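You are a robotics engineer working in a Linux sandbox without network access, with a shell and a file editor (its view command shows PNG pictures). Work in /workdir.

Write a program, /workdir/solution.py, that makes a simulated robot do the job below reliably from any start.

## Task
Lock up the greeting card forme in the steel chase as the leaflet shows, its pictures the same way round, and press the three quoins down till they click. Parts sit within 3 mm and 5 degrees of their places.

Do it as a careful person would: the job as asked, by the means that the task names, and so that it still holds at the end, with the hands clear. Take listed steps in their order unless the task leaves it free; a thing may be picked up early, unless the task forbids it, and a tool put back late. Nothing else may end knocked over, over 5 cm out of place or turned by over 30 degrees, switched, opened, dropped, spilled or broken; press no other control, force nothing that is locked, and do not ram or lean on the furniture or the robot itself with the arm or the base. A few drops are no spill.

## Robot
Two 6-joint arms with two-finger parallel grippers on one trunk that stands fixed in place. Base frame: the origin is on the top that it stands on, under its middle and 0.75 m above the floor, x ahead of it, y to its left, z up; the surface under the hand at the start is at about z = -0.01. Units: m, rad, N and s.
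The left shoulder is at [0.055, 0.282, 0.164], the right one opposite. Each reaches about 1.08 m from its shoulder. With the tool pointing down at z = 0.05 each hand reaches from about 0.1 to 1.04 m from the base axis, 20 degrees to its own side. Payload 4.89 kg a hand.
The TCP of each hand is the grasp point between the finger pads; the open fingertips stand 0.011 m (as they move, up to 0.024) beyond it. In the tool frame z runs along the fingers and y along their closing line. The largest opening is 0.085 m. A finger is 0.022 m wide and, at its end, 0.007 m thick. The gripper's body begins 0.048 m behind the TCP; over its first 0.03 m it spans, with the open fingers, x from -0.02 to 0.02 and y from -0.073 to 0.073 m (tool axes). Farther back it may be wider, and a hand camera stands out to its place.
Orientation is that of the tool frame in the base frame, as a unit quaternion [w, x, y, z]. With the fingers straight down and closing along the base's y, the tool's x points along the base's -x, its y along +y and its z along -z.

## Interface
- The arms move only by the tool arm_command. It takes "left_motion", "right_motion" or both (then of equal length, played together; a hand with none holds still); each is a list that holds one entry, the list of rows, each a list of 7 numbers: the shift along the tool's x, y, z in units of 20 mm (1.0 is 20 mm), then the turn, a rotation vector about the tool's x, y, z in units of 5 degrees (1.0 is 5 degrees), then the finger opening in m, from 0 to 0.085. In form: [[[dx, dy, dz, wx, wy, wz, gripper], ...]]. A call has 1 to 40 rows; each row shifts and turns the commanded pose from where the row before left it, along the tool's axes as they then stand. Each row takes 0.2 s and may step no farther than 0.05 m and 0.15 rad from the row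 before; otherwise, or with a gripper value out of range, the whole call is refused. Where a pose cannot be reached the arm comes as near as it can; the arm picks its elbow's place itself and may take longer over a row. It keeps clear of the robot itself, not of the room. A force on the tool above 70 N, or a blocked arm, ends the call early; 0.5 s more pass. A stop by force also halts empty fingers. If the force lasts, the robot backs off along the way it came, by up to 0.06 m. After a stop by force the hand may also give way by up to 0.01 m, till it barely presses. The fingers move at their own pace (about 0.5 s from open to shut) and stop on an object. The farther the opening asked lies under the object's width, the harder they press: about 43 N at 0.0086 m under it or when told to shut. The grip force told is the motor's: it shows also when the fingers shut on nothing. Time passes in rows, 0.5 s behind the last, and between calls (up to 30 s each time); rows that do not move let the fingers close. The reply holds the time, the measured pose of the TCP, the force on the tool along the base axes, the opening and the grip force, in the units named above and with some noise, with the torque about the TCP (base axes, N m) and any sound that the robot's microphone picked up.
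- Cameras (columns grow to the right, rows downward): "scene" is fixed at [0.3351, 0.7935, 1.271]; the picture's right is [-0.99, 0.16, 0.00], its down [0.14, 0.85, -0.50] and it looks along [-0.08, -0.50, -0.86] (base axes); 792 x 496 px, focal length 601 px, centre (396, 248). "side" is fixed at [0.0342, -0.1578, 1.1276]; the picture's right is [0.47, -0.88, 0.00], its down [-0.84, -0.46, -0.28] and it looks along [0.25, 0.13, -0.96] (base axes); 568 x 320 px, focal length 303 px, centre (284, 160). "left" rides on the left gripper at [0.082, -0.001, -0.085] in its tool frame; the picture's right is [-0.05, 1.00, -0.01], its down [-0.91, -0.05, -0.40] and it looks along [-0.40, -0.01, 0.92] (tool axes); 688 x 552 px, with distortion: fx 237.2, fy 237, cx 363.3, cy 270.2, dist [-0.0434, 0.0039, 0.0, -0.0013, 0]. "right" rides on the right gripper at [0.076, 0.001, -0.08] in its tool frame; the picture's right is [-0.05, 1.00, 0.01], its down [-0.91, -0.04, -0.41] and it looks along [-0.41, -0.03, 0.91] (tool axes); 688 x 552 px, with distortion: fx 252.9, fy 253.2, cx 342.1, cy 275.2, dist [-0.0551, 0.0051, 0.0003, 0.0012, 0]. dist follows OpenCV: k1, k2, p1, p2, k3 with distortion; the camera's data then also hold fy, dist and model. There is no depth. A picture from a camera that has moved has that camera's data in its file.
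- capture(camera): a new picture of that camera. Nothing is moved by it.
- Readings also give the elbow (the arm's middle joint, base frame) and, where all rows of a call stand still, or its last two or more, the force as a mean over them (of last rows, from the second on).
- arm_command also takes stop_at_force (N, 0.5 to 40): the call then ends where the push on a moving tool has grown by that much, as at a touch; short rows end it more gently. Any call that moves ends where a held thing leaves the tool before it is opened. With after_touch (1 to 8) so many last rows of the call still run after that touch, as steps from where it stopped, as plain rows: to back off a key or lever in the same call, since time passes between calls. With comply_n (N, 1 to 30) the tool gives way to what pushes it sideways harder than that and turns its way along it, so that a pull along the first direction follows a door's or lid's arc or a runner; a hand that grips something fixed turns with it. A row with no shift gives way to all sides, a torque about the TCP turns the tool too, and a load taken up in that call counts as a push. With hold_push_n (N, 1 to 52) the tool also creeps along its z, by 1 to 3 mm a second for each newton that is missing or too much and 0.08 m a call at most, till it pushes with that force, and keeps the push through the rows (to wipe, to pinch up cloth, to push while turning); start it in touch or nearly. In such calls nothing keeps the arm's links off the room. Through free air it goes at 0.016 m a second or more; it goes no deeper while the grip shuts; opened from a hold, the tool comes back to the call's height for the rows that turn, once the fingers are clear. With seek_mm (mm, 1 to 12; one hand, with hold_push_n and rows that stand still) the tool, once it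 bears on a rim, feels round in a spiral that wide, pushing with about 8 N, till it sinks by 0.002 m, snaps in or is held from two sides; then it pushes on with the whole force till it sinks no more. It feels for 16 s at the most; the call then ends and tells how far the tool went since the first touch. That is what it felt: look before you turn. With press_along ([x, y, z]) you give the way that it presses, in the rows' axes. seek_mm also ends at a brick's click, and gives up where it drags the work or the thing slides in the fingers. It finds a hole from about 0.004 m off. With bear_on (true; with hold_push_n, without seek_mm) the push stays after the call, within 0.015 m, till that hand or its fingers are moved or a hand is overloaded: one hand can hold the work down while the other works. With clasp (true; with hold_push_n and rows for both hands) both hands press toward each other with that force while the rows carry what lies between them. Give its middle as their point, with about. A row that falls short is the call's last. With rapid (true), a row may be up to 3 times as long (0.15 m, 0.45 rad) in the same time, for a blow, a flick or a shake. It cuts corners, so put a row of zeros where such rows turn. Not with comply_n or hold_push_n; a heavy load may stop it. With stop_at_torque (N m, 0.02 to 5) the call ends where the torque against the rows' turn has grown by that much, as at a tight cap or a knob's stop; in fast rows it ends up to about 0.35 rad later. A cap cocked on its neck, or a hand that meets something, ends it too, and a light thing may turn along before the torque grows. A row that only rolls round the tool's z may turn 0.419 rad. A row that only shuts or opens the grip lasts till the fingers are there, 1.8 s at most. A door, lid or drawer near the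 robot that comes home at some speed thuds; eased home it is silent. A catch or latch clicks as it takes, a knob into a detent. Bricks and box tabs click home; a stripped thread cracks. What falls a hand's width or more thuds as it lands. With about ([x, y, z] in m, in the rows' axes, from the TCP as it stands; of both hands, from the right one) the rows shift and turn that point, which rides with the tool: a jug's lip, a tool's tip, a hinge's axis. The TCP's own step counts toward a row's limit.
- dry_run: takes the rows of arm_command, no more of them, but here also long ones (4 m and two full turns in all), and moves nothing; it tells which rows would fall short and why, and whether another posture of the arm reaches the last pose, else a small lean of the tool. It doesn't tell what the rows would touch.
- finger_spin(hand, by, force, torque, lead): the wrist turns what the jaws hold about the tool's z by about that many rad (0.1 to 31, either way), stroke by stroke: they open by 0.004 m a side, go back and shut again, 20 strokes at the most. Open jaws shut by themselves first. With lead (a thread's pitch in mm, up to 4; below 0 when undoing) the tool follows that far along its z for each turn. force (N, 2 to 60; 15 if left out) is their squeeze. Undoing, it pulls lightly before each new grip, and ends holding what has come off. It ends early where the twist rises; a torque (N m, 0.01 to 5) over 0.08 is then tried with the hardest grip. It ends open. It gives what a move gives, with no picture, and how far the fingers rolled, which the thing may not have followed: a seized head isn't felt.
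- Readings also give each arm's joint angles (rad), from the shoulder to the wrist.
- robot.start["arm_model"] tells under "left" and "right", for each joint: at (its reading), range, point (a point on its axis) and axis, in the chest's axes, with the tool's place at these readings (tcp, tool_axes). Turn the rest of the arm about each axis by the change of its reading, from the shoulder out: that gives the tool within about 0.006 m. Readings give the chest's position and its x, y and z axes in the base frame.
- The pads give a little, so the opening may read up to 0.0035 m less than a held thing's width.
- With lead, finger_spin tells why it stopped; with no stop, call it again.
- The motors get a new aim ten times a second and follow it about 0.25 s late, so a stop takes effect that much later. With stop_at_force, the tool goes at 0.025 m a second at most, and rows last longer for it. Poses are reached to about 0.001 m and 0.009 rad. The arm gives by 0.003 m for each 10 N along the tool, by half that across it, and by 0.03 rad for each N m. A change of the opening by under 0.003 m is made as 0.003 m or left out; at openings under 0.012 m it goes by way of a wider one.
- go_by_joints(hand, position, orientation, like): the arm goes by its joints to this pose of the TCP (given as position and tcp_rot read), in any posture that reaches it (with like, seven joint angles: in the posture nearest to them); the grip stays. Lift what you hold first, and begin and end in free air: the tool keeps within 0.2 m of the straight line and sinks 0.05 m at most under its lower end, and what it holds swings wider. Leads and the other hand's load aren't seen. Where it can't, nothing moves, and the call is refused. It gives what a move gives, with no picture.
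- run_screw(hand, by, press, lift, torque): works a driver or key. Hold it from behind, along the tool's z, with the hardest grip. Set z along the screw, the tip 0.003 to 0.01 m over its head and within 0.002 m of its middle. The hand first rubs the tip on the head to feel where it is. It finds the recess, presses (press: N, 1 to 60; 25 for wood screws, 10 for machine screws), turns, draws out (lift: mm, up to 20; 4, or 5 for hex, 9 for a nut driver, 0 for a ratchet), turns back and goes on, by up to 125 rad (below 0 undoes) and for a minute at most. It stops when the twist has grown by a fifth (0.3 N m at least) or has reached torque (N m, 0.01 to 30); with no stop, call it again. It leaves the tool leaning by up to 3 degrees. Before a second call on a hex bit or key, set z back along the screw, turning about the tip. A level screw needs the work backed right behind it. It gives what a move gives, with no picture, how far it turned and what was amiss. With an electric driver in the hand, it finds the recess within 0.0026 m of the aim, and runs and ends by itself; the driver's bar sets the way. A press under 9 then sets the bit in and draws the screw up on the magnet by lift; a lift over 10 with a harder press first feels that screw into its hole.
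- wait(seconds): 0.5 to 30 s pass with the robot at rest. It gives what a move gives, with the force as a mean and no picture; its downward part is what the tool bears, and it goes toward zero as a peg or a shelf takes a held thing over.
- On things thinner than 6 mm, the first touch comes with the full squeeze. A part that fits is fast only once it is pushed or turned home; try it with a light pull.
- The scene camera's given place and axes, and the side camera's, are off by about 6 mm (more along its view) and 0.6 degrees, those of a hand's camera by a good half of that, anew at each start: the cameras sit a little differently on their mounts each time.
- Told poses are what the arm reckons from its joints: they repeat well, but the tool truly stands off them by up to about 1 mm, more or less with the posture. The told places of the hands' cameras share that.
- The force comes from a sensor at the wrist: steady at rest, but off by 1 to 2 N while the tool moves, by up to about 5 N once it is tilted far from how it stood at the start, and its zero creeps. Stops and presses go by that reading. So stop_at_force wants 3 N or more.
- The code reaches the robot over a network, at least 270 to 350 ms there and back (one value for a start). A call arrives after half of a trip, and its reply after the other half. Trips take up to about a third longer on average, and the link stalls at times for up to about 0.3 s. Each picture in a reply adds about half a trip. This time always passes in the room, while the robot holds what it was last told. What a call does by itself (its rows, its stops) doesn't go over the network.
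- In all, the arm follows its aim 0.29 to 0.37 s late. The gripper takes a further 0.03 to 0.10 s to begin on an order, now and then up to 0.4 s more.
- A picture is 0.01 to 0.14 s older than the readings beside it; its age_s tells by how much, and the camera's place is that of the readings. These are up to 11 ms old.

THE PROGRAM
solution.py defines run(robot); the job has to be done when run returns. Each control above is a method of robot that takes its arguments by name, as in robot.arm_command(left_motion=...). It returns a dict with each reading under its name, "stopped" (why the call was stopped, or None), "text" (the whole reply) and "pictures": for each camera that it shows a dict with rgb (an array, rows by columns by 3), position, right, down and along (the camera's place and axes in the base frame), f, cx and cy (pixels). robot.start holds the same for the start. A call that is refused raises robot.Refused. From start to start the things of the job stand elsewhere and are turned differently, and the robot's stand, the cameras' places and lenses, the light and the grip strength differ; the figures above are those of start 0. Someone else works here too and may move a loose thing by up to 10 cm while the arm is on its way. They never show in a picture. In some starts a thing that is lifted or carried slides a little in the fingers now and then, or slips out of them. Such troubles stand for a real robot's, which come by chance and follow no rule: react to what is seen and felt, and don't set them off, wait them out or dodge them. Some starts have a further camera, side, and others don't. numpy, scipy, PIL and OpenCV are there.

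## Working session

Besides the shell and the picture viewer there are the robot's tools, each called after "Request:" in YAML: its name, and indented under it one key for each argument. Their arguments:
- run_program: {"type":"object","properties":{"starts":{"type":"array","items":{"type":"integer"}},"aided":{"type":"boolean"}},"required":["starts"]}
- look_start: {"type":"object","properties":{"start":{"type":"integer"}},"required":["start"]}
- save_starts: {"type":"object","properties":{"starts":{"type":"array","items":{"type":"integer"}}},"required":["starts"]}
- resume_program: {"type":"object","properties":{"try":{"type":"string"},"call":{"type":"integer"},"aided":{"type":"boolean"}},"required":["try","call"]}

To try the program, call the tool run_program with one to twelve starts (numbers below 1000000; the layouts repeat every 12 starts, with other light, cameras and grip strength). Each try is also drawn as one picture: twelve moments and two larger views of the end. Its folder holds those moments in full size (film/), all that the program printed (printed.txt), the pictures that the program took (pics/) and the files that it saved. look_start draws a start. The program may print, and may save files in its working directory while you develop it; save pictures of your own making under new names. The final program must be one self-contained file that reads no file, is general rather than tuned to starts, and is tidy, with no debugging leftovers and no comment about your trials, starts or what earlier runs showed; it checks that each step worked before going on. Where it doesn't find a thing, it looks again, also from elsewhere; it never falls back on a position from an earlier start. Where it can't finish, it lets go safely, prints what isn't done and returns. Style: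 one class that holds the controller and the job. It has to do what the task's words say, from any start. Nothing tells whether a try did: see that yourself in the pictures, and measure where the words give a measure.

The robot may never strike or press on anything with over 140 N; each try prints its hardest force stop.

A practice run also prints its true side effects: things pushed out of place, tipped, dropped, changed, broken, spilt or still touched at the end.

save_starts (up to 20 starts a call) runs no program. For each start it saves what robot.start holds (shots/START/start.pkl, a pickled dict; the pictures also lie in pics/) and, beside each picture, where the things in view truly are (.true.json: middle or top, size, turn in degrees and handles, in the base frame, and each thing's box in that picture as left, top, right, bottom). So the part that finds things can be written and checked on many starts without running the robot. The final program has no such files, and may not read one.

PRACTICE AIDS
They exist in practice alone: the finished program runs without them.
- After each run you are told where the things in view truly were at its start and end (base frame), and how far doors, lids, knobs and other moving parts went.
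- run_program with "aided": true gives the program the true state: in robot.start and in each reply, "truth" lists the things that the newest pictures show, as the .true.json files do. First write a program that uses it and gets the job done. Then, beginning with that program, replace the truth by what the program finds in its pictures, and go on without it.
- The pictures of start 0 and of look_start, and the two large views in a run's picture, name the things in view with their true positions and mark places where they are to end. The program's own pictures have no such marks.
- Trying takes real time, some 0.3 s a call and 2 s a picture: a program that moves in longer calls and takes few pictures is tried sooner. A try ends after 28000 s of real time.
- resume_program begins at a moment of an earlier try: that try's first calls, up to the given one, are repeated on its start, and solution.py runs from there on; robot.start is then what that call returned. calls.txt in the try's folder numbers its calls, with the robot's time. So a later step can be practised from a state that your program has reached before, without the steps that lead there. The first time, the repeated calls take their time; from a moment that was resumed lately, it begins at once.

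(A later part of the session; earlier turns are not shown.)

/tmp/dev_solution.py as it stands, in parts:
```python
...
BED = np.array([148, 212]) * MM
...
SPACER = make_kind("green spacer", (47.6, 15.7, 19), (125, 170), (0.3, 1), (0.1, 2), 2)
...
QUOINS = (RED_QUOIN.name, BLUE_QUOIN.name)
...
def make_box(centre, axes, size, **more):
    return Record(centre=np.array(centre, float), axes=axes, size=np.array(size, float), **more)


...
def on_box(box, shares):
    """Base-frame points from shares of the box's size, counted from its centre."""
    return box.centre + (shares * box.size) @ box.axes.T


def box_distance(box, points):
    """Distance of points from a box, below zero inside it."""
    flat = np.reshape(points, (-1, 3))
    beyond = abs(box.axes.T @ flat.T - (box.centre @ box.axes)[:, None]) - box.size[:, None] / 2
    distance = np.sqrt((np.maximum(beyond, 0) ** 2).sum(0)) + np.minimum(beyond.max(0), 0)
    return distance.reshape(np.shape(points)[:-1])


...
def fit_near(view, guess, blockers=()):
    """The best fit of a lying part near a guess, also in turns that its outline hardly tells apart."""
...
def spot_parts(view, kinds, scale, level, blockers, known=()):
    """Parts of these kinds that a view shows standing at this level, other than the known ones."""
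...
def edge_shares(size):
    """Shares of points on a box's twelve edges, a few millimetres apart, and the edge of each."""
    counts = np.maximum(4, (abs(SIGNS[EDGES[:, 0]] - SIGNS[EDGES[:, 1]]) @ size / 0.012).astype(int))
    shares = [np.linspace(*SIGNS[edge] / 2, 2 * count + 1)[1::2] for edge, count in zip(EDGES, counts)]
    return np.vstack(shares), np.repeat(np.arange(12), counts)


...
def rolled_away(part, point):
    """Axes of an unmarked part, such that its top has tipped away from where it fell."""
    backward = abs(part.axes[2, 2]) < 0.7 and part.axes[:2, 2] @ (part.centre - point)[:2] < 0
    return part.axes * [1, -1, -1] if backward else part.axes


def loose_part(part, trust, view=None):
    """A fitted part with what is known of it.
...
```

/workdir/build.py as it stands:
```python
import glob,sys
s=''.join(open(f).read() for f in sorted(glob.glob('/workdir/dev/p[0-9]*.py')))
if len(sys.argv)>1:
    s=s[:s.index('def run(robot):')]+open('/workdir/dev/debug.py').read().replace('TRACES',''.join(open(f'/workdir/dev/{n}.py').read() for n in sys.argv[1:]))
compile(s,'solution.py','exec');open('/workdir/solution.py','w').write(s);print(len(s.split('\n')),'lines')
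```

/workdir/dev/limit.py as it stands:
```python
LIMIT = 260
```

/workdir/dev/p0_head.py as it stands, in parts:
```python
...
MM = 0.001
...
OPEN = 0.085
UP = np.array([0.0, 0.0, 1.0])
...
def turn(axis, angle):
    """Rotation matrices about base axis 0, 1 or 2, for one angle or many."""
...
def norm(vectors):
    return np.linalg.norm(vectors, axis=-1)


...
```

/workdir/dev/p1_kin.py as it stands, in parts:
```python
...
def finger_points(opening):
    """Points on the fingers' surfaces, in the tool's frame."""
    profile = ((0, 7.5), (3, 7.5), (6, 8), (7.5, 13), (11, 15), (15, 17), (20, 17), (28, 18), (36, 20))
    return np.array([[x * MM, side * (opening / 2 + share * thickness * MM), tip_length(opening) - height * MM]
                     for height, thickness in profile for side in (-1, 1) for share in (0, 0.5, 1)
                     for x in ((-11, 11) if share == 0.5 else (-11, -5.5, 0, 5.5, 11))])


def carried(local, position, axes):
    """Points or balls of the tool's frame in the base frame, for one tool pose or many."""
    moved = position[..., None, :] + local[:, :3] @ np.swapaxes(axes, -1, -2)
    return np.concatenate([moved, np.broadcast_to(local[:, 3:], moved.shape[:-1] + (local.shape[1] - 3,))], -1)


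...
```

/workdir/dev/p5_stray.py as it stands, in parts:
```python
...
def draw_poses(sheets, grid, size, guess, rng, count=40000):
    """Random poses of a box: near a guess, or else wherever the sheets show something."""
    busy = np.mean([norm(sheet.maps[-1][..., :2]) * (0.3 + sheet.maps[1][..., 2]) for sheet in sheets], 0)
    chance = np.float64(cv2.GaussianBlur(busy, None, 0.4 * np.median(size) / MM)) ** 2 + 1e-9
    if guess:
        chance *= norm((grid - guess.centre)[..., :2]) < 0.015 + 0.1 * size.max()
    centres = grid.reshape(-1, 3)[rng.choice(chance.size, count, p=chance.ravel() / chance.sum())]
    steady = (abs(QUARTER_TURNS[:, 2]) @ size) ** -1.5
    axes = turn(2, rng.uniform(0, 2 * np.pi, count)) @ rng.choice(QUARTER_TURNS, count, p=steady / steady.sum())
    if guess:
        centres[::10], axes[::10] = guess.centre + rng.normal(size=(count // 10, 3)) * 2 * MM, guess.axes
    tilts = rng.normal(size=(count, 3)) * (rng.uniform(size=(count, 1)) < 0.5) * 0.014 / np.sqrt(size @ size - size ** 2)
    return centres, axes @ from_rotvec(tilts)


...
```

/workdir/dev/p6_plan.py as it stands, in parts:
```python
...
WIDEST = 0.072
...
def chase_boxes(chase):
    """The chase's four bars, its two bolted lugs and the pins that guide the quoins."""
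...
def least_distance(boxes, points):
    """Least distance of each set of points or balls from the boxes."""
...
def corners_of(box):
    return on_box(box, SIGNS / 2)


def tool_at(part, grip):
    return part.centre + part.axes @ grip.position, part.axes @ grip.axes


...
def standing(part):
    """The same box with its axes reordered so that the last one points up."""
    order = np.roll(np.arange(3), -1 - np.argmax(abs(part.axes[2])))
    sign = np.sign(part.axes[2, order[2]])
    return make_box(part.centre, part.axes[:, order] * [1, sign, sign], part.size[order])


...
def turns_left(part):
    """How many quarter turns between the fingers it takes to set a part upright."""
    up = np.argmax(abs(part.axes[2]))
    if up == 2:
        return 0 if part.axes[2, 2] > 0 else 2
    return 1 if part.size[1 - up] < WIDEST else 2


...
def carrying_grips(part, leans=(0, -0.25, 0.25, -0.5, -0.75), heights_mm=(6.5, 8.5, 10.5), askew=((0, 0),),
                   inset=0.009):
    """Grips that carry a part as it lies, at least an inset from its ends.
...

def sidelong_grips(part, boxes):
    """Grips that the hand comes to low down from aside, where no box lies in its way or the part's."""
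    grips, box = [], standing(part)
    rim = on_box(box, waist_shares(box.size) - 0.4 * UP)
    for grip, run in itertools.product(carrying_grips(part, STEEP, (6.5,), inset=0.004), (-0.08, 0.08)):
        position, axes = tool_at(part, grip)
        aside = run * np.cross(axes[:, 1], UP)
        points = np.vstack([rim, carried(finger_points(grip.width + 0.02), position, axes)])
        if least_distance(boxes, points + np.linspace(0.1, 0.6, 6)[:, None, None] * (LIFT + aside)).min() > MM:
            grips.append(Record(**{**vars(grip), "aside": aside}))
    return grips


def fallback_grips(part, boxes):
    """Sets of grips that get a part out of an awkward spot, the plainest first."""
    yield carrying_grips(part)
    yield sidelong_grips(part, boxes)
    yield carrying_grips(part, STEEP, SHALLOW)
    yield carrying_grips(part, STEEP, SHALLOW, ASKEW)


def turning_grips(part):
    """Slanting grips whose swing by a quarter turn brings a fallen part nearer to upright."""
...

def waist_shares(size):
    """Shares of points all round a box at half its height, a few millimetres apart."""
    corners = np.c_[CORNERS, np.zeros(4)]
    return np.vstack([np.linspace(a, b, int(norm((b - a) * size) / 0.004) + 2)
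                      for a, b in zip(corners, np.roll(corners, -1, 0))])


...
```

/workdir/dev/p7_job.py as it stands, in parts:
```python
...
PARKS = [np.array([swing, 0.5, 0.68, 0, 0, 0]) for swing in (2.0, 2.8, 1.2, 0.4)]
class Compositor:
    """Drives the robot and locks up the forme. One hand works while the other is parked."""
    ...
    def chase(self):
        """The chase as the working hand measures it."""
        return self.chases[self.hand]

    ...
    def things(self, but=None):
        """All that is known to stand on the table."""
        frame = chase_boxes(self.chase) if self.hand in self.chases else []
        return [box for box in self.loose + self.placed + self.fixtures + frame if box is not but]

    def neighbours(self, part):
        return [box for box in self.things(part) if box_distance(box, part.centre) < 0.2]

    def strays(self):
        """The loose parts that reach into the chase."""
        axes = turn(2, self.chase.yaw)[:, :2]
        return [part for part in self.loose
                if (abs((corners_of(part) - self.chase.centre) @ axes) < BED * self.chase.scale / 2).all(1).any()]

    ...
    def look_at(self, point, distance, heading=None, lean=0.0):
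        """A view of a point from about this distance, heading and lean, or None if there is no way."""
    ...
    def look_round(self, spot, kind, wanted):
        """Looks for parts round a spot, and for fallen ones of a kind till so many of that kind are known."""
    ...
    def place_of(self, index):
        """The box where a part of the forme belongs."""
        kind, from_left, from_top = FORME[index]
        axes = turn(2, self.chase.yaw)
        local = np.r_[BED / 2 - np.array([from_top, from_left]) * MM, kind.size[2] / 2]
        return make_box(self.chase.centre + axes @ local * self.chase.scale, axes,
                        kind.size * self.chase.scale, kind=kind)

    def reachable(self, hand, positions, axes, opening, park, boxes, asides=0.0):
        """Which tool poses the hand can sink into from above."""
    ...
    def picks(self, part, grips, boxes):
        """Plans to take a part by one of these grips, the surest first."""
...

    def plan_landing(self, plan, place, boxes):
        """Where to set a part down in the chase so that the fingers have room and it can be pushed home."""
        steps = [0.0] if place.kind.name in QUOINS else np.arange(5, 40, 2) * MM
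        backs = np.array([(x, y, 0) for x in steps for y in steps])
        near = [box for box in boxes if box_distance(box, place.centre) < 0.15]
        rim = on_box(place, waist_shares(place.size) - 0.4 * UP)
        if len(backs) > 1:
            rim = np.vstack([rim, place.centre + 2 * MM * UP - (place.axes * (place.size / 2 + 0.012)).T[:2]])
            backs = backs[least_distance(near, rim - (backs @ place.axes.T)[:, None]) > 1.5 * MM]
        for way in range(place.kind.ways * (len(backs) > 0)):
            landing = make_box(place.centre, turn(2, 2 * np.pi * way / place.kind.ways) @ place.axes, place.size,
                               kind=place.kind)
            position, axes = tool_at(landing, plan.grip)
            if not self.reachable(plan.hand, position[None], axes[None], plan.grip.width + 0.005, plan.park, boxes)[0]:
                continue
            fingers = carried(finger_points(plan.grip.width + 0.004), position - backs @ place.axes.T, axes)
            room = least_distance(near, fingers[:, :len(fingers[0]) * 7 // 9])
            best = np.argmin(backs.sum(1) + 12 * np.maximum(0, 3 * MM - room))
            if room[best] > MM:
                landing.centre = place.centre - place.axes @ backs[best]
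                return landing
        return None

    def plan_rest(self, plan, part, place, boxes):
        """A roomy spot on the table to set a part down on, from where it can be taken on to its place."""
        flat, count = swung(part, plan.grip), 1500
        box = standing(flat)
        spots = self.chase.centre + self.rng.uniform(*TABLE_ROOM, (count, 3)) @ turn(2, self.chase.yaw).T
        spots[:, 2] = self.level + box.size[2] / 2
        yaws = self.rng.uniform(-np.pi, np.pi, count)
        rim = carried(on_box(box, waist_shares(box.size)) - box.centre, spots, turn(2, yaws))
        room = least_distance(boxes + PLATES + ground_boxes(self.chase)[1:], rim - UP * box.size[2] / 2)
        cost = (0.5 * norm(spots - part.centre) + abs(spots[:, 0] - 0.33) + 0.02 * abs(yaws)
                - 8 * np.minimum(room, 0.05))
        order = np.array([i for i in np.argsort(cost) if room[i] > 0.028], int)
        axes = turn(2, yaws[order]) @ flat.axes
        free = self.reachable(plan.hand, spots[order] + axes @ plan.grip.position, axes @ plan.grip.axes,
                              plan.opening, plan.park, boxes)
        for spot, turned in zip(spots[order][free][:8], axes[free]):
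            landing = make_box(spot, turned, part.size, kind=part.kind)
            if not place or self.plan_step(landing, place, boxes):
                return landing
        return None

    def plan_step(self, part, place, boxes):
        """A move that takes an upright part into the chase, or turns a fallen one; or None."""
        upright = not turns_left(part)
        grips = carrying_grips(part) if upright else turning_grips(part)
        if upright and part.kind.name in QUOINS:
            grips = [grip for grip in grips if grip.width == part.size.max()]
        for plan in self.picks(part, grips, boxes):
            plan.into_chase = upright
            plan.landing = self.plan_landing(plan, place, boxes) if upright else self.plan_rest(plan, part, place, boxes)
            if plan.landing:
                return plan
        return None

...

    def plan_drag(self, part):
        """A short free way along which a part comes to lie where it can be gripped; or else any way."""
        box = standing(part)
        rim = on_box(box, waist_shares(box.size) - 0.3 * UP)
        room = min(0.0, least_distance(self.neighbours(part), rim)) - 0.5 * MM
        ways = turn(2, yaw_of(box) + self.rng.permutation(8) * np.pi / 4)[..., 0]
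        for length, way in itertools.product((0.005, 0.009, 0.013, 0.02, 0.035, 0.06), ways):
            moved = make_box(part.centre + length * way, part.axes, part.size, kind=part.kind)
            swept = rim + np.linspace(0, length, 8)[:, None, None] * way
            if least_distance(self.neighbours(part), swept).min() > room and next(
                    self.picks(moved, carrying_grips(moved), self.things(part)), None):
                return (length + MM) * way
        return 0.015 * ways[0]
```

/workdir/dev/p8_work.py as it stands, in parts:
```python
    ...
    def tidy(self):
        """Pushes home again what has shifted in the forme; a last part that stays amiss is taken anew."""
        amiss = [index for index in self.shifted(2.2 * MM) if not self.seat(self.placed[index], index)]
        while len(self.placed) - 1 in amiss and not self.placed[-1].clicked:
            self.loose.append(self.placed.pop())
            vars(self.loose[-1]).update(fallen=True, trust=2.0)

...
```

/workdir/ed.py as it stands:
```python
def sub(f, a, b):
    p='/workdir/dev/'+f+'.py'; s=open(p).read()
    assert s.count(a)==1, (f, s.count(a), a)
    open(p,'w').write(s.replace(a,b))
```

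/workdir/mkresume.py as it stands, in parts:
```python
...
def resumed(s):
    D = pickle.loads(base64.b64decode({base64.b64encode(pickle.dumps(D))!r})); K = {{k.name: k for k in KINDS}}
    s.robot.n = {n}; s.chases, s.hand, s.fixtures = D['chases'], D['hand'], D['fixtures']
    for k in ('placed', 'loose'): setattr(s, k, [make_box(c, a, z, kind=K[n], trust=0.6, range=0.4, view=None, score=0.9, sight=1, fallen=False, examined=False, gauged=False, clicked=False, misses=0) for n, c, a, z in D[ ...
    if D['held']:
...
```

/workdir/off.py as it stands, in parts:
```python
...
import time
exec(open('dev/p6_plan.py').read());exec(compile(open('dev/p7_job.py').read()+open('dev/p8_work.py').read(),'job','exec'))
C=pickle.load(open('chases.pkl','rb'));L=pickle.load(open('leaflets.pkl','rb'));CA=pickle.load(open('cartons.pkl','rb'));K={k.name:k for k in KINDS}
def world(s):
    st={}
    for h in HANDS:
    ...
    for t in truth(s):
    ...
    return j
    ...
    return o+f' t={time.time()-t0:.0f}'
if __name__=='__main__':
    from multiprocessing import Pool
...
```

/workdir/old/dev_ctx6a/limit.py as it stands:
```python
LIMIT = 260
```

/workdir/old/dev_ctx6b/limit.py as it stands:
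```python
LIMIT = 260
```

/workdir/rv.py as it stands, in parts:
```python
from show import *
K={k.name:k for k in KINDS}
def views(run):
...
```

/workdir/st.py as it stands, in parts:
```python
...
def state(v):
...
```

```bash
cd /workdir && export OMP_NUM_THREADS=1 && cat > t33.py <<'E'
from off import *
def best_room(j,i,off):
    j.placed=[j.place_of(n) for n in range(i)]
    for q in j.placed: q.centre=q.centre-q.axes@[off,off,0]
    place=j.place_of(i);j.loose=[];boxes=j.things()
    j.reachable=lambda *a:[True]
    ok=[g for g in carrying_grips(place) if g.cost<5.5 and j.plan_landing(Record(grip=g,hand='left',park=PARKS[0]),place,boxes)]
    return len(ok),(round(min(g.cost for g in ok),1) if ok else None)
def job(a):
    i,sc=a;j=world(5)
    for c in j.chases.values(): c.scale=sc
    return i,sc,[best_room(j,i,off*MM) for off in (0,1,2)]
if __name__=='__main__':
    from multiprocessing import Pool
    for o in Pool(2).imap(job,[(i,sc) for i in (5,10,11,12) for sc in (0.9,0.93,0.96)]+[(13,.9),(14,.9),(15,.9)]): print(str(o).replace('np.float64',''))
E
timeout 570 python t33.py; grep -h -A7 "look_closely side stick" runs/031_start305/log.txt runs/026_start209/log.txt| cut -c1-100; grep -h " seat [0-9]* True" runs/031_start305/log.txt | cut -c8- | tr '\n' ';'
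```

```text
(5, 0.9, [(239, (1.0)), (239, (1.0)), (230, (1.0))])
(5, 0.93, [(240, (1.0)), (240, (1.0)), (235, (1.0))])
(5, 0.96, [(240, (1.0)), (240, (1.0)), (236, (1.0))])
(10, 0.9, [(60, (1.0)), (60, (1.0)), (60, (1.0))])
(10, 0.93, [(60, (1.0)), (60, (1.0)), (60, (1.0))])
(10, 0.96, [(60, (1.0)), (60, (1.0)), (60, (1.0))])
(11, 0.9, [(24, (4.3)), (16, (4.3)), (12, (4.3))])
(11, 0.93, [(28, (4.3)), (16, (4.3)), (16, (4.3))])
(11, 0.96, [(32, (4.3)), (24, (4.3)), (24, (4.3))])
(12, 0.9, [(4, (4.4)), (0, None), (0, None)])
(12, 0.93, [(14, (3.7)), (0, None), (0, None)])
(12, 0.96, [(32, (3.7)), (16, (4.0)), (16, (4.0))])
(13, 0.9, [(10, (1.2)), (4, (2.8)), (0, None)])
(14, 0.9, [(10, (1.2)), (4, (2.8)), (0, None)])
(15, 0.9, [(10, (1.2)), (4, (2.8)), (0, None)])
 459 r look_closely side stick True [185.3, -20.6, 3.2] score 0.90 cost 4.2 
 463 r pick True open-width 0.1 rolled False 
 465 r lower short -1.0 
 469 r measure True score 0.96 sight 1.00 at [2.5, -76.4] yaw -0.2 
 474 r push 1 True [-10.6, 1.5] 
 478 r push 0 True [1.5, 1.5] 
 480 r measure True score 0.78 sight 1.00 at [12.6, -65.6] yaw -0.1 
 480 r seat 12 True [-0.5, -0.2] 
--
 349 r look_closely side stick True [185.8, -19.8, 3.7] score 1.24 cost 4.2 (3s)
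 353 r pick True open-width 0.2 rolled False 
 357 r lower short -0.7 
 363 r measure True score 0.96 sight 1.00 at [2.2, -74.8] yaw -0.1 
 367 r push 0 True [1.2, -9.6] 
 371 r push 1 True [1.2, 1.1] 
 373 r measure True score 0.86 sight 1.00 at [13.7, -65.0] yaw 1.0 
 373 r seat 12 True [0.6, 0.2] 
seat 0 True [-0.2, 0.3] ;seat 0 True [-0.1, 0.3] ;seat 1 True [0.1, -0.6] ;seat 2 True [0.9, 0.2] ;seat 3 True [0.4, 0.9] ;seat 4 True [0.3, 0.2] ;seat 5 True [0.5, 0.6] ;seat 6 True [0.6, 0.3] ;seat 7 True [1.0, -0.1] ;seat 8 True [1.2, 0.2] ;seat 9 True [1.1, 0.7] ;seat 10 True [1.1, 0.4] ;seat 11 True [1.2, 0.2] ;seat 12 True [-0.5, -0.2] ;seat 13 True [0.2, 0.3] ;seat 14 True [-0.1, 1.1] ;seat 15 True [-0.9, 0.0] ;
```

```bash
cd /workdir && export OMP_NUM_THREADS=1 && cat > e1.py <<'E'
from ed import sub
sub('p6_plan', '''def sidelong_grips(part, boxes):''', '''def placing_grips(part):
    """Grips that take an upright part into the chase; a quoin's slot leaves room only at its ends."""
    return [grip for grip in carrying_grips(part) if part.kind.name not in QUOINS or grip.width == part.size.max()]


def sidelong_grips(part, boxes):''')
sub('p6_plan', '''def waist_shares(size):''', '''def make_berth(place, boxes):
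    """A place with the spots from which its part can be pushed home, and the room to ask for the fingers."""
    berth = Record(**vars(place), backs=np.zeros((1, 3)), room=-2 * MM,
                   near=[box for box in boxes if box_distance(box, place.centre) < 0.15])
    if place.kind.name not in QUOINS:
        backs = np.array(list(itertools.product(range(5, 40, 2), range(5, 40, 2), [0]))) * MM
        rim = np.vstack([on_box(place, waist_shares(place.size) - 0.4 * UP),
                         place.centre + 2 * MM * UP - (place.axes * (place.size / 2 + 0.012)).T[:2]])
        berth.backs = backs[least_distance(berth.near, rim - (backs @ place.axes.T)[:, None]) > 1.5 * MM]
    if not len(berth.backs):
        raise RuntimeError(f"there is no room in the chase for the {place.kind.name}")
    for grip in placing_grips(place):
        if berth.room < MM:
            berth.room = np.clip(landing_at(berth, grip).room - 0.7 * MM, berth.room, MM)
    return berth


def landing_at(berth, grip, angle=0.0):
    """The part, turned by an angle, on the spot that suits a grip best, with the room that the fingers have."""
    landing = make_box(berth.centre, turn(2, angle) @ berth.axes, berth.size, kind=berth.kind)
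    position, axes = tool_at(landing, grip)
    fingers = carried(finger_points(grip.width + 0.004), position - berth.backs @ berth.axes.T, axes)
    room = least_distance(berth.near, fingers[:, :len(fingers[0]) * 7 // 9])
    best = np.argmin(berth.backs.sum(1) + 12 * np.maximum(0, 3 * MM - room))
    landing.centre, landing.room = berth.centre - berth.axes @ berth.backs[best], room[best]
    return landing


def waist_shares(size):''')
s = open('dev/p7_job.py').read()
old = s[s.index("    def plan_landing(self"):s.index("    def plan_rest(self")]
sub('p7_job', old, '''    def plan_landing(self, plan, berth, boxes):
        """Where to set a part down in the chase so that the fingers and the arm have room; or None."""
        for angle in np.linspace(0, 2 * np.pi, berth.kind.ways, endpoint=False):
            landing = landing_at(berth, plan.grip, angle)
            position, axes = tool_at(landing, plan.grip)
            if landing.room > berth.room and self.reachable(
                    plan.hand, position[None], axes[None], plan.grip.width + 0.005, plan.park, boxes)[0]:
                return landing
        return None

''')
sub('p7_job', "def plan_rest(self, plan, part, place, boxes):", "def plan_rest(self, plan, part, berth, boxes):")
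sub('p7_job', "from where it can be taken on to its place.", "from where it can be taken on to a berth.")
sub('p7_job', "if not place or self.plan_step(landing, place, boxes):", "if not berth or self.plan_step(landing, berth, boxes):")
s = open('dev/p7_job.py').read()
old = s[s.index("    def plan_step(self"):s.index("    def plan_drag(self")]
sub('p7_job', old, '''    def plan_step(self, part, berth, boxes):
        """A move that takes an upright part into the chase, or turns a fallen one; or None."""
        upright = not turns_left(part)
        for plan in self.picks(part, placing_grips(part) if upright else turning_grips(part), boxes):
            plan.into_chase = upright
            plan.landing = (self.plan_landing(plan, berth, boxes) if upright
                            else self.plan_rest(plan, part, berth, boxes))
            if plan.landing:
                return plan
        return None

    def plan_move(self, part, place):
        """The next step toward a place or, failing either, a move to a better spot; or None."""
        boxes = self.things(part)
        berth = place and make_berth(place, boxes)
        plan = berth and standing(part).axes[2, 2] > 0.997 and self.plan_step(part, berth, boxes)
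        if plan:
            return plan
        for grips in fallback_grips(part, self.neighbours(part)):
            for plan in itertools.islice(self.picks(part, grips, boxes), 6):
                plan.into_chase, plan.landing = False, self.plan_rest(plan, part, berth, boxes)
                if plan.landing:
                    return plan
        return None

''')
E
python e1.py; cat > t33.py <<'E'
from off import *
def best_room(j,i,off):
    j.placed=[j.place_of(n) for n in range(i)]
    for q in j.placed: q.centre=q.centre-q.axes@[off,off,0]
    place=j.place_of(i);j.loose=[];boxes=j.things();t=time.time();b=make_berth(place,boxes);t=time.time()-t
    ok=[g for g in placing_grips(place) if landing_at(b,g).room>b.room]
    return len(ok),round(b.room*1e3,1),round(t,1)
def job(a):
    i,sc=a;j=world(5)
    for c in j.chases.values(): c.scale=sc
    return i,sc,[best_room(j,i,off*MM) for off in (0,1,2)]
if __name__=='__main__':
    from multiprocessing import Pool
    for o in Pool(2).imap(job,[(i,sc) for i in (0,6,11,12) for sc in (0.9,0.93)]+[(13,.9),(15,.9)]): print(str(o).replace('np.float64',''))
E
python t33.py; timeout 500 python t31.py 0 40
```

```text
(0, 0.9, [(460, (1.0), 0.0), (460, (1.0), 0.0), (460, (1.0), 0.0)])
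(0, 0.93, [(690, (1.0), 0.1), (690, (1.0), 0.0), (690, (1.0), 0.0)])
(6, 0.9, [(460, (1.0), 0.0), (460, (1.0), 0.0), (460, (1.0), 0.0)])
(6, 0.93, [(690, (1.0), 0.0), (690, (1.0), 0.0), (690, (1.0), 0.0)])
(11, 0.9, [(22, (1.0), 0.0), (18, (1.0), 0.0), (14, (1.0), 0.0)])
(11, 0.93, [(36, (1.0), 0.0), (22, (1.0), 0.0), (21, (1.0), 0.0)])
(12, 0.9, [(6, (0.6), 0.4), (6, (0.0), 0.4), (18, (-0.9), 0.4)])
(12, 0.93, [(8, (0.9), 0.6), (32, (0.2), 0.6), (49, (-0.8), 0.6)])
(13, 0.9, [(8, (0.9), 0.0), (11, (0.3), 0.0), (7, (-0.1), 0.0)])
(15, 0.9, [(8, (0.9), 0.0), (11, (0.4), 0.0), (8, (-0.2), 0.0)])
done
```

```bash
cd /workdir && export OMP_NUM_THREADS=1 && cat > e1.py <<'E'
from ed import sub
sub('p7_job', "berth = place and make_berth(place, boxes)", "berth = place and make_berth(place, self.placed + chase_boxes(self.chase))")
sub('p7_job', """        axes = turn(2, self.chase.yaw)[:, :2]
        return [part for part in self.loose
                if (abs((corners_of(part) - self.chase.centre) @ axes) < BED * self.chase.scale / 2).all(1).any()]
""", """        inside = make_box(self.chase.centre, turn(2, self.chase.yaw), [*BED * self.chase.scale, 1])
        return [part for part in self.loose if least_distance([inside], on_box(part, edge_shares(part.size)[0])) < 0]
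""")
sub('p8_work', """        best = Record(score=0.0)
        for attempt in range(3):
            view = self.look_at(part.centre, 0.16, self.rng.uniform(-np.pi, np.pi) if attempt else None)
            if view:
                best = max(best, fit_near(view, part, self.neighbours(part)), key=lambda fit: fit.score)
            if best.score > 0.5:
""", """        best, boxes = Record(score=0.0), self.neighbours(part)
        for attempt in range(3):
            view = self.look_at(part.centre, 0.16, self.rng.uniform(-np.pi, np.pi) if attempt else None)
            fits = [fit_near(view, part, boxes)] if view else []
            if view and attempt:
                fits += [fit for fit in spot_parts(view, [part.kind], self.chase.scale, self.chase.centre[2], boxes)
                         if min(fit.score, fit.sight) > 0.7 and norm(fit.centre - part.centre) < 0.04]
            best = max([best] + fits, key=lambda fit: fit.score)
            if best.score > 0.5:
""")
sub('p8_work', """                self.look_round(self.lost_at, part.kind, known)
            return
""", """                self.look_round(self.lost_at, part.kind, known)
                if norm((self.lost_at - self.chase.centre)[:2]) < 0.16 and not self.strays():
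                    self.tidy()
            return
""")
E
python e1.py; cat mkresume.py | cut -c1-260; grep -E "seat [234] " runs/035_start312/log.txt
```

```text
import sys,pickle,base64
run,n=sys.argv[1],int(sys.argv[2])
V=[v for v in pickle.load(open(f'runs/{run}/views.pkl','rb')) if v['n']<=n];v=V[-1]
D=dict(chases={u['hand']:u['chase'] for u in V if u['chase']},**{k:v[k] for k in('hand','placed','loose','fixtures','held')})
open('dev/resume.py','w').write(f'''
import base64
def resumed(s):
    D = pickle.loads(base64.b64decode({base64.b64encode(pickle.dumps(D))!r})); K = {{k.name: k for k in KINDS}}
    s.robot.n = {n}; s.chases, s.hand, s.fixtures = D['chases'], D['hand'], D['fixtures']
    for k in ('placed', 'loose'): setattr(s, k, [make_box(c, a, z, kind=K[n], trust=0.6, range=0.4, view=None, score=0.9, sight=1, fallen=False, examined=False, gauged=False, clicked=False, misses=0) for n, c, a, z in D[k]])
    if D['held']:
        g = Record(**D['held'][2]); s.hold(part_at(Record(kind=K[D['held'][0]], size=D['held'][1]), g, *s.pose()), g); s.openings[s.hand] = g.width - 0.009
    s.loose = [p for p in s.loose if p.kind.name != {sys.argv[3] if len(sys.argv)>3 else ''!r}]; s.lost_at = s.pose()[0]
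Compositor.survey = resumed
''')
 127 r seat 2 True [0.2, -0.1] 
 153 l seat 3 True [0.1, 1.3] 
 175 l seat 4 True [0.7, 1.3] 
```

```bash
cd /workdir && python mkresume.py 035_start312 175 && cat > dev/undo.py <<'E'
def undone(s):
    resumed(s)
    s.loose.append(loose_part(Record(**vars(s.place_of(4)), score=.9, sight=1), 2.0)); s.loose[-1].fallen = True
    s.loose.append(s.placed.pop()); vars(s.loose[-1]).update(fallen=True, trust=2.0)
Compositor.survey = undone
E
echo "LIMIT = 330" > dev/limit.py; python build.py traces resume undo limit
```

```text
2162 lines
```

Request:
resume_program:
  try: "035_start312"
  call: 175

```text
start 312: the program ran to its end; ended at 914 s after 155 calls; force stops 0; side effects: none; picture: runs/036_start312/film.png
truly, at the start (base frame, m): long wooden stick middle [0.185, 0.17, -0.001], turned 83.0 degrees; copper lantern die middle [0.237, -0.478, 0.002], turned -96.0 degrees; green spacer middle [0.459, -0.072, 0.0], turned 102.0 degrees; big brass die middle [0.296, -0.325, 0.002], turned -115.0 degrees; green spacer middle [0.229, 0.246, 0.0], turned 175.0 degrees; copper lantern die middle [0.375, -0.179, 0.002], turned -116.0 degrees; long wooden stick middle [0.444, 0.071, -0.001], turned -60.0 degrees; black quad middle [0.339, -0.368, 0.0], turned 80.0 degrees; long brass die middle [0.296, -0.216, 0.002], turned 149.0 degrees; small coin die middle [0.101, -0.001, 0.002], turned -111.0 degrees; black quad middle [0.195, -0.329, 0.0], turned -17.0 degrees; long wooden stick middle [0.226, 0.461, -0.001], turned -82.0 degrees; dark side stick middle [0.5, 0.323, -0.001], turned -74.0 degrees; red spring quoin middle [0.462, -0.325, 0.0], turned -135.0 degrees; red spring quoin middle [0.186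, 0.298, 0.0], turned 2.0 degrees; blue spring quoin middle [0.488, -0.26, 0.0], turned 118.0 degrees
truly, at the end (base frame, m): long wooden stick middle [0.369, 0.016, 0.004], turned -82.0 degrees; copper lantern die middle [0.237, -0.478, 0.002], turned -96.0 degrees; green spacer middle [0.343, -0.03, 0.005], turned 99.0 degrees; big brass die middle [0.336, 0.012, 0.007], turned -82.0 degrees; green spacer middle [0.331, 0.052, 0.005], turned 98.0 degrees; copper lantern die middle [0.327, 0.079, 0.007], turned -82.0 degrees; long wooden stick middle [0.444, 0.071, -0.001], turned -60.0 degrees; black quad middle [0.339, -0.368, 0.0], turned 80.0 degrees; long brass die middle [0.296, -0.216, 0.002], turned 149.0 degrees; small coin die middle [0.101, -0.001, 0.002], turned -111.0 degrees; black quad middle [0.195, -0.329, 0.0], turned -17.0 degrees; long wooden stick middle [0.226, 0.461, -0.001], turned -82.0 degrees; dark side stick middle [0.5, 0.323, -0.001], turned -74.0 degrees; red spring quoin middle [0.462, -0.325, 0.0], turned -135.0 degrees; red spring quoin middle [0.186, 0.298, 0.0], turned 2.0 degrees; blue spring quoin middle [0.488, -0.26, 0.0], turned 118.0 degrees
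 time.process_time(); r = old(self, *a, **k)
                                 ~~~^^^^^^^^^^^^^^^
  File "solution.py", line 1407, in travel
    stopped = self.follow(poses[:-1])
  File "solution.py", line 1368, in follow
    reply = self.robot.arm_command(**{self.hand + "_motion": [rows[first:first + 40]]}, **options)
  File "solution.py", line 2102, in call
    assert s.n < LIMIT and time.process_time() < 1200, 'limit'
           ^^^^^^^^^^^^^^^^^^^^^^^^^^^^^^^^^^^^^^^^^^
AssertionError: limit

calls 330 pictures 52 cpu 62 clock 913.5
```

```bash
cd /workdir && head -48 runs/036*/log.txt | sed 's/score //; s/sight //; s/, / /g' | cut -c1-120
```

```text
 175 l choose STRAY green spacer False of 2 
 175 l plan_move REST green spacer turns 0 swing 0.0 to [335.9 185.9 0.3] 
 185 l locate exam green spacer at [343.8 -27.9 4.6] up [0. 0. 1.] e0.45 c0.61 f0.50 n5 
 185 l look_closely green spacer True [343.8 -27.9 4.6] 1.01 cost 4.3 (4s)
 185 l plan_move REST green spacer turns 0 swing 0.0 to [328.6 214.2 0.3] 
 190 l pick False open-width 23.6 rolled False F 1 away 0 
 190 l choose STRAY green spacer False of 2 
 190 l plan_move REST green spacer turns 0 swing 0.0 to [339.5 197.8 0.3] 
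 200 l locate exam green spacer at [343.4 -28.7 4.7] up [-0. -0.  1.] e0.43 c0.62 f0.50 n5 
 200 l look_closely green spacer True [343.4 -28.7 4.7] 1.00 cost 4.3 (5s)
 200 l plan_move REST green spacer turns 0 swing 0.0 to [338.7 195.4 0.3] 
 205 l pick False open-width 23.6 rolled False F 1 away 0 
 205 l choose STRAY green spacer False of 2 
 205 l plan_move REST green spacer turns 0 swing 0.0 to [342.9 201.9 0.3] 
 215 l locate exam green spacer at [343.6 -28.8 4.8] up [ 0. -0.  1.] e0.45 c0.62 f0.50 n5 
 215 l look_closely green spacer True [343.6 -28.8 4.8] 1.02 cost 4.3 (4s)
 215 l plan_move REST green spacer turns 0 swing 0.0 to [337.4 209.0 0.3] 
 221 l pick False open-width 23.6 rolled False F 1 away 0 
 221 l choose STRAY green spacer False of 2 
 221 l plan_move REST green spacer turns 0 swing 0.0 to [327.7 214.7 0.3] 
 231 l locate exam green spacer at [343.7 -28.7 4.7] up [-0. -0.  1.] e0.43 c0.62 f0.50 n5 
 231 l look_closely green spacer True [343.7 -28.7 4.7] 0.99 cost 4.3 (4s)
 231 l plan_move REST green spacer turns 0 swing 0.0 to [316.3 209.6 0.3] 
 236 l pick False open-width 24.0 rolled False F 1 away 0 
 236 l choose STRAY green spacer False of 2 
 236 l plan_move REST green spacer turns 0 swing 0.0 to [351.0 192.0 0.3] 
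 246 l locate exam green spacer at [343.5 -29.0 4.9] up [0. 0. 1.] e0.45 c0.62 f0.50 n5 
 246 l look_closely green spacer True [343.5 -29.0 4.9] 1.01 cost 4.3 (4s)
 246 l plan_move REST green spacer turns 0 swing 0.0 to [337.4 202.2 0.3] 
 251 l pick False open-width 23.6 rolled False F 2 away 0 
 251 l choose STRAY green spacer False of 2 
 251 l plan_move REST green spacer turns 0 swing 0.0 to [334.7 187.3 0.3] 
 261 l locate exam green spacer at [343.3 -29.2 4.7] up [0. 0. 1.] e0.43 c0.62 f0.50 n5 
 261 l look_closely green spacer True [343.3 -29.2 4.7] 1.00 cost 4.3 (4s)
 261 l plan_move REST green spacer turns 0 swing 0.0 to [338.4 205.5 0.3] 
 266 l pick False open-width 24.0 rolled False F 1 away 0 
 266 l choose STRAY green spacer False of 2 
 266 l plan_move REST green spacer turns 0 swing 0.0 to [336.7 191.1 0.3] 
 276 l locate exam green spacer at [343.1 -29.5 4.9] up [-0.  0.  1.] e0.42 c0.62 f0.50 n5 
 276 l look_closely green spacer True [343.1 -29.5 4.9] 0.99 cost 4.3 (4s)
 276 l plan_move REST green spacer turns 0 swing 0.0 to [320.5 204.2 0.3] 
 281 l pick False open-width 23.6 rolled False F 2 away 0 
 281 l choose STRAY green spacer False of 2 
 281 l plan_move REST green spacer turns 0 swing 0.0 to [356.3 220.2 0.3] 
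 291 l locate exam green spacer at [343.1 -29.4 4.7] up [ 0. -0.  1.] e0.45 c0.62 f0.50 n5 
 291 l look_closely green spacer True [343.1 -29.4 4.7] 1.01 cost 4.3 (4s)
 291 l plan_move REST green spacer turns 0 swing 0.0 to [332.9 196.0 0.3] 
 296 l pick False open-width 23.6 rolled False F 1 away 0 
```

```bash
cd /workdir && export OMP_NUM_THREADS=1 && cat > t27.py <<'E'
from st import *
V=views('036_start312');v=V[185];j=state(v)
p=min([p for p in j.loose if p.kind is SPACER],key=lambda p:norm(p.centre[:2]-[.343,-.028]))
P=j.plan_move(p,None);print(P.hand,P.cost,P.opening,P.grip.width,P.grip.position.round(4),P.grip.aside,P.grip.axes.round(2))
pts=carried(finger_points(P.opening),P.position,P.axes)
print([(getattr(b,'kind',Record(name='')).name,round(float(least_distance([b],pts))*1e3,1)) for b in j.neighbours(p) if least_distance([b],pts)<.012])
print(((pts[:24]-p.centre)@p.axes*1000).round()[[0,4,12,16]])
E
python t27.py; sed -n 10,16p runs/036_start312/calls.txt
```

```text
left 4.275 0.0722 0.04887734667248893 [-0.0053  0.      0.0214] [0. 0. 0.] [[-0.   -0.97  0.25]
 [-1.    0.   -0.  ]
 [ 0.   -0.25 -0.97]]
[('big die', 9.3), ('long stick', 7.3), ('', 11.2)]
[[ 34.  11.  15.]
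 [ 34. -11.  15.]
 [-36.  11.  -3.]
 [-36. -11.  -3.]]
10 27.3 s capture
11 29.6 s arm_command
12 30.9 s arm_command
13 31.2 s capture
14 36.2 s arm_command
15 36.5 s capture
16 38.8 s arm_command
```

```bash
cd /workdir && cat > e1.py <<'E'
from ed import sub
sub('p6_plan', """        if width > WIDEST or abs(offset) > max(0, length / 2 - inset) or size[2] - tips < 5 * MM:
            continue
""", """        hold = size[2] - tips - max(0, abs(roll) * width / 2 - 2 * MM)
        if width > WIDEST or abs(offset) > max(0, length / 2 - inset) or hold < 5 * MM:
            continue
""")
sub('p7_job', """        for span, spare in itertools.product(set(spans), (0.007, 0.012, 0.02)):
            index = np.flatnonzero(spans == span)
            fingers = carried(finger_points(min(OPEN, span + spare)), positions[index], axes[index])
            index = index[least_distance(near, fingers) > 1.5 * MM]
            cost[index] = [grips[i].cost + 0.01 / spare for i in index]
            openings[index] = min(OPEN, span + spare)
""", """        for span in set(spans):
            index = np.flatnonzero(spans == span)
            for spare in (0.007, 0.012, 0.02):
                fingers = carried(finger_points(min(OPEN, span + spare)), positions[index], axes[index])
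                index = index[least_distance(near, fingers) > 1.5 * MM]
                cost[index] = [grips[i].cost + 0.01 / spare for i in index]
                openings[index] = min(OPEN, span + spare)
""")
sub('p8_work', """                part.axes = rolled_away(part, self.lost_at)
""", """                part.axes = rolled_away(part, self.lost_at)
            elif part.fallen:
                self.barred.append((self.hand, above))
""")
E
python e1.py; python build.py traces resume undo limit
```

```text
2166 lines
```

Request:
resume_program:
  try: "035_start312"
  call: 175

```text
start 312: the program ran to its end; ended at 960 s after 155 calls; force stops 0; side effects: none; picture: runs/037_start312/film.png
truly, at the start (base frame, m): long wooden stick middle [0.185, 0.17, -0.001], turned 83.0 degrees; copper lantern die middle [0.237, -0.478, 0.002], turned -96.0 degrees; green spacer middle [0.459, -0.072, 0.0], turned 102.0 degrees; big brass die middle [0.296, -0.325, 0.002], turned -115.0 degrees; green spacer middle [0.229, 0.246, 0.0], turned 175.0 degrees; copper lantern die middle [0.375, -0.179, 0.002], turned -116.0 degrees; long wooden stick middle [0.444, 0.071, -0.001], turned -60.0 degrees; black quad middle [0.339, -0.368, 0.0], turned 80.0 degrees; long brass die middle [0.296, -0.216, 0.002], turned 149.0 degrees; small coin die middle [0.101, -0.001, 0.002], turned -111.0 degrees; black quad middle [0.195, -0.329, 0.0], turned -17.0 degrees; long wooden stick middle [0.226, 0.461, -0.001], turned -82.0 degrees; dark side stick middle [0.5, 0.323, -0.001], turned -74.0 degrees; red spring quoin middle [0.462, -0.325, 0.0], turned -135.0 degrees; red spring quoin middle [0.186, 0.298, 0.0], turned 2.0 degrees; blue spring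 quoin middle [0.488, -0.26, 0.0], turned 118.0 degrees
truly, at the end (base frame, m): long wooden stick middle [0.369, 0.016, 0.004], turned -82.0 degrees; copper lantern die middle [0.237, -0.478, 0.002], turned -96.0 degrees; green spacer middle [0.333, 0.236, 0.0], turned 79.0 degrees; big brass die middle [0.334, 0.009, 0.007], turned -81.0 degrees; green spacer middle [0.331, 0.053, 0.005], turned 98.0 degrees; copper lantern die middle [0.327, 0.079, 0.007], turned -82.0 degrees; long wooden stick middle [0.444, 0.071, -0.001], turned -60.0 degrees; black quad middle [0.339, -0.368, 0.0], turned 80.0 degrees; long brass die middle [0.296, -0.216, 0.002], turned 149.0 degrees; small coin die middle [0.101, -0.001, 0.002], turned -111.0 degrees; black quad middle [0.195, -0.329, 0.0], turned -17.0 degrees; dark side stick middle [0.5, 0.323, -0.001], turned -74.0 degrees; red spring quoin middle [0.462, -0.325, 0.0], turned -135.0 degrees; red spring quoin middle [0.186, 0.298, 0.0], turned 2.0 degrees; blue spring quoin middle [0.488, -0.26, 0.0], turned 118.0 degrees; leaflet middle [0.611, 0.09, 0.114], turned -80.0 degrees
n.py", line 2095, in new
    t = time.process_time(); r = old(self, *a, **k)
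                                 ~~~^^^^^^^^^^^^^^^
  File "solution.py", line 1449, in snap
    view = make_view(self.listen(self.robot.capture(camera=hand))["pictures"][hand])
                                 ~~~~~~~~~~~~~~~~~~^^^^^^^^^^^^^
  File "solution.py", line 2106, in call
    assert s.n < LIMIT and time.process_time() < 1200, 'limit'
           ^^^^^^^^^^^^^^^^^^^^^^^^^^^^^^^^^^^^^^^^^^
AssertionError: limit

calls 330 pictures 49 cpu 81 clock 959.5
```

```bash
cd /workdir && grep -v "look_closely\|push" runs/037*/log.txt | head -44 | sed 's/score //; s/sight //; s/, / /g' | cut -c1-100
```

```text
 175 l choose STRAY green spacer False of 2 
 175 l plan_move NONE green spacer 
 185 l locate exam green spacer at [344.0 -28.2 4.8] up [ 0. -0.  1.] e0.44 c0.62 f0.50 n5 
 185 l plan_move NONE green spacer 
 185 l plan_drag DRAG [-12.6 -16.8 0.0] 
 187 l touch_top 0.3 
 190 l choose STRAY green spacer False of 2 
 190 l plan_move REST green spacer turns 0 swing 0.0 to [351.8 191.4 0.3] 
 201 r locate exam green spacer at [330.5 -45.6 5.1] up [-0. -0.  1.] e0.60 c0.62 f0.50 n5 
 201 r plan_move REST green spacer turns 0 swing 0.0 to [332.6 234.9 -0.1] 
 205 r pick True open-width 0.1 rolled False F 0 away 0 
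 208 r lower short -0.1 
 210 r choose STRAY big die True of 1 
 210 r plan_move REST big die turns 0 swing 0.0 to [341.4 341.1 2.1] 
 220 r locate exam big die at [337.2 12.5 7.6] up [ 0. -0.  1.] e0.43 c0.63 f0.73 n5 (4s)
 220 r plan_move REST big die turns 0 swing 0.0 to [327.5 331.9 2.1] 
 226 r pick False open-width 24.5 rolled False F 1 away 0 
 226 r choose STRAY big die True of 1 
 226 r plan_move REST big die turns 0 swing 0.0 to [332.6 325.5 2.1] 
 236 r locate exam big die at [336.8 12.3 7.6] up [ 0. -0.  1.] e0.43 c0.63 f0.72 n5 (4s)
 236 r plan_move REST big die turns 0 swing 0.0 to [353.0 344.9 2.1] 
 241 r pick False open-width 24.5 rolled False F 1 away 0 
 241 r choose STRAY big die True of 1 
 241 r plan_move REST big die turns 0 swing 0.0 to [336.2 329.4 2.1] 
 251 r locate exam big die at [335.9 11.8 7.6] up [-0.  0.  1.] e0.43 c0.63 f0.73 n5 (4s)
 251 r plan_move REST big die turns 0 swing 0.0 to [330.9 340.8 2.1] 
 257 r pick False open-width 19.7 rolled False F 1 away 0 
 257 r choose STRAY big die True of 1 
 257 r plan_move REST big die turns 0 swing 0.0 to [323.7 327.2 2.1] 
 267 r locate exam big die at [335.9 11.5 7.7] up [-0.  0.  1.] e0.43 c0.63 f0.76 n5 (5s)
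 267 r plan_move REST big die turns 0 swing 0.0 to [334.0 339.7 2.1] 
 272 r pick False open-width 19.7 rolled False F 1 away 0 
 272 r choose STRAY big die True of 1 
 272 r plan_move REST big die turns 0 swing 0.0 to [332.9 325.9 2.1] 
 283 l locate exam big die at [336.8 10.4 7.1] up [0. 0. 1.] e0.39 c0.63 f0.80 n5 (4s)
 283 l plan_move REST big die turns 0 swing 0.0 to [349.9 350.0 2.5] 
 288 l pick False open-width 24.6 rolled False F 2 away 0 
 288 l choose STRAY big die True of 1 
 288 l plan_move REST big die turns 0 swing 0.0 to [341.7 335.3 2.5] 
 298 l locate exam big die at [336.1 10.3 6.9] up [-0.  0.  1.] e0.39 c0.63 f0.74 n5 (4s)
 298 l plan_move REST big die turns 0 swing 0.0 to [331.9 336.8 2.5] 
 303 l pick False open-width 25.0 rolled False F 1 away 0 
 303 l choose STRAY big die True of 1 
 303 l plan_move REST big die turns 0 swing 0.0 to [349.0 340.2 2.5] 
```

```bash
cd /workdir && ls && wc -l dev/p*.py && cat build.py && cat ed.py
```

```text
a1.py
an1.py
an2.py
avg.py
build.py
cartons.pkl
ch1.py
ch2.py
ch3.py
ch4.py
chases.pkl
col.py
det.pkl
dev
ds.py
e1.py
ed.py
ends.py
faces.pkl
geo.py
leaflets.pkl
lf.py
lg.sh
mkart.py
mkresume.py
mont.py
odd.sh
off.py
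old
pics
runs
rv.py
shots
show.py
solution.py
st.py
start0
t1.py
t10.py
t11.py
t12.py
t13.py
t14.py
t15.py
t16.py
t17.py
t18.py
t19.py
t2.py
t20.py
t21.py
t22.py
t23.py
t24.py
t25.py
t26.py
t27.py
t28.py
t29.py
t3.py
t30.py
t31.py
t32.py
t33.py
t4.py
t5.py
t6.py
t7.py
t8.py
t9.py
tab.py
v1.py
v2.py
v3.py
wedged.pkl
    62 dev/p0_head.py
   184 dev/p1_kin.py
   113 dev/p2_view.py
    86 dev/p3_chase.py
    68 dev/p4_art.py
    42 dev/p4_kinds.py
   255 dev/p5_parts.py
   232 dev/p5_stray.py
   193 dev/p6_plan.py
   492 dev/p7_job.py
   359 dev/p8_work.py
     4 dev/peek.py
  2090 total
import glob,sys
s=''.join(open(f).read() for f in sorted(glob.glob('/workdir/dev/p[0-9]*.py')))
if len(sys.argv)>1:
    s=s[:s.index('def run(robot):')]+open('/workdir/dev/debug.py').read().replace('TRACES',''.join(open(f'/workdir/dev/{n}.py').read() for n in sys.argv[1:]))
compile(s,'solution.py','exec');open('/workdir/solution.py','w').write(s);print(len(s.split('\n')),'lines')
def sub(f, a, b):
    p='/workdir/dev/'+f+'.py'; s=open(p).read()
    assert s.count(a)==1, (f, s.count(a), a)
    open(p,'w').write(s.replace(a,b))
```

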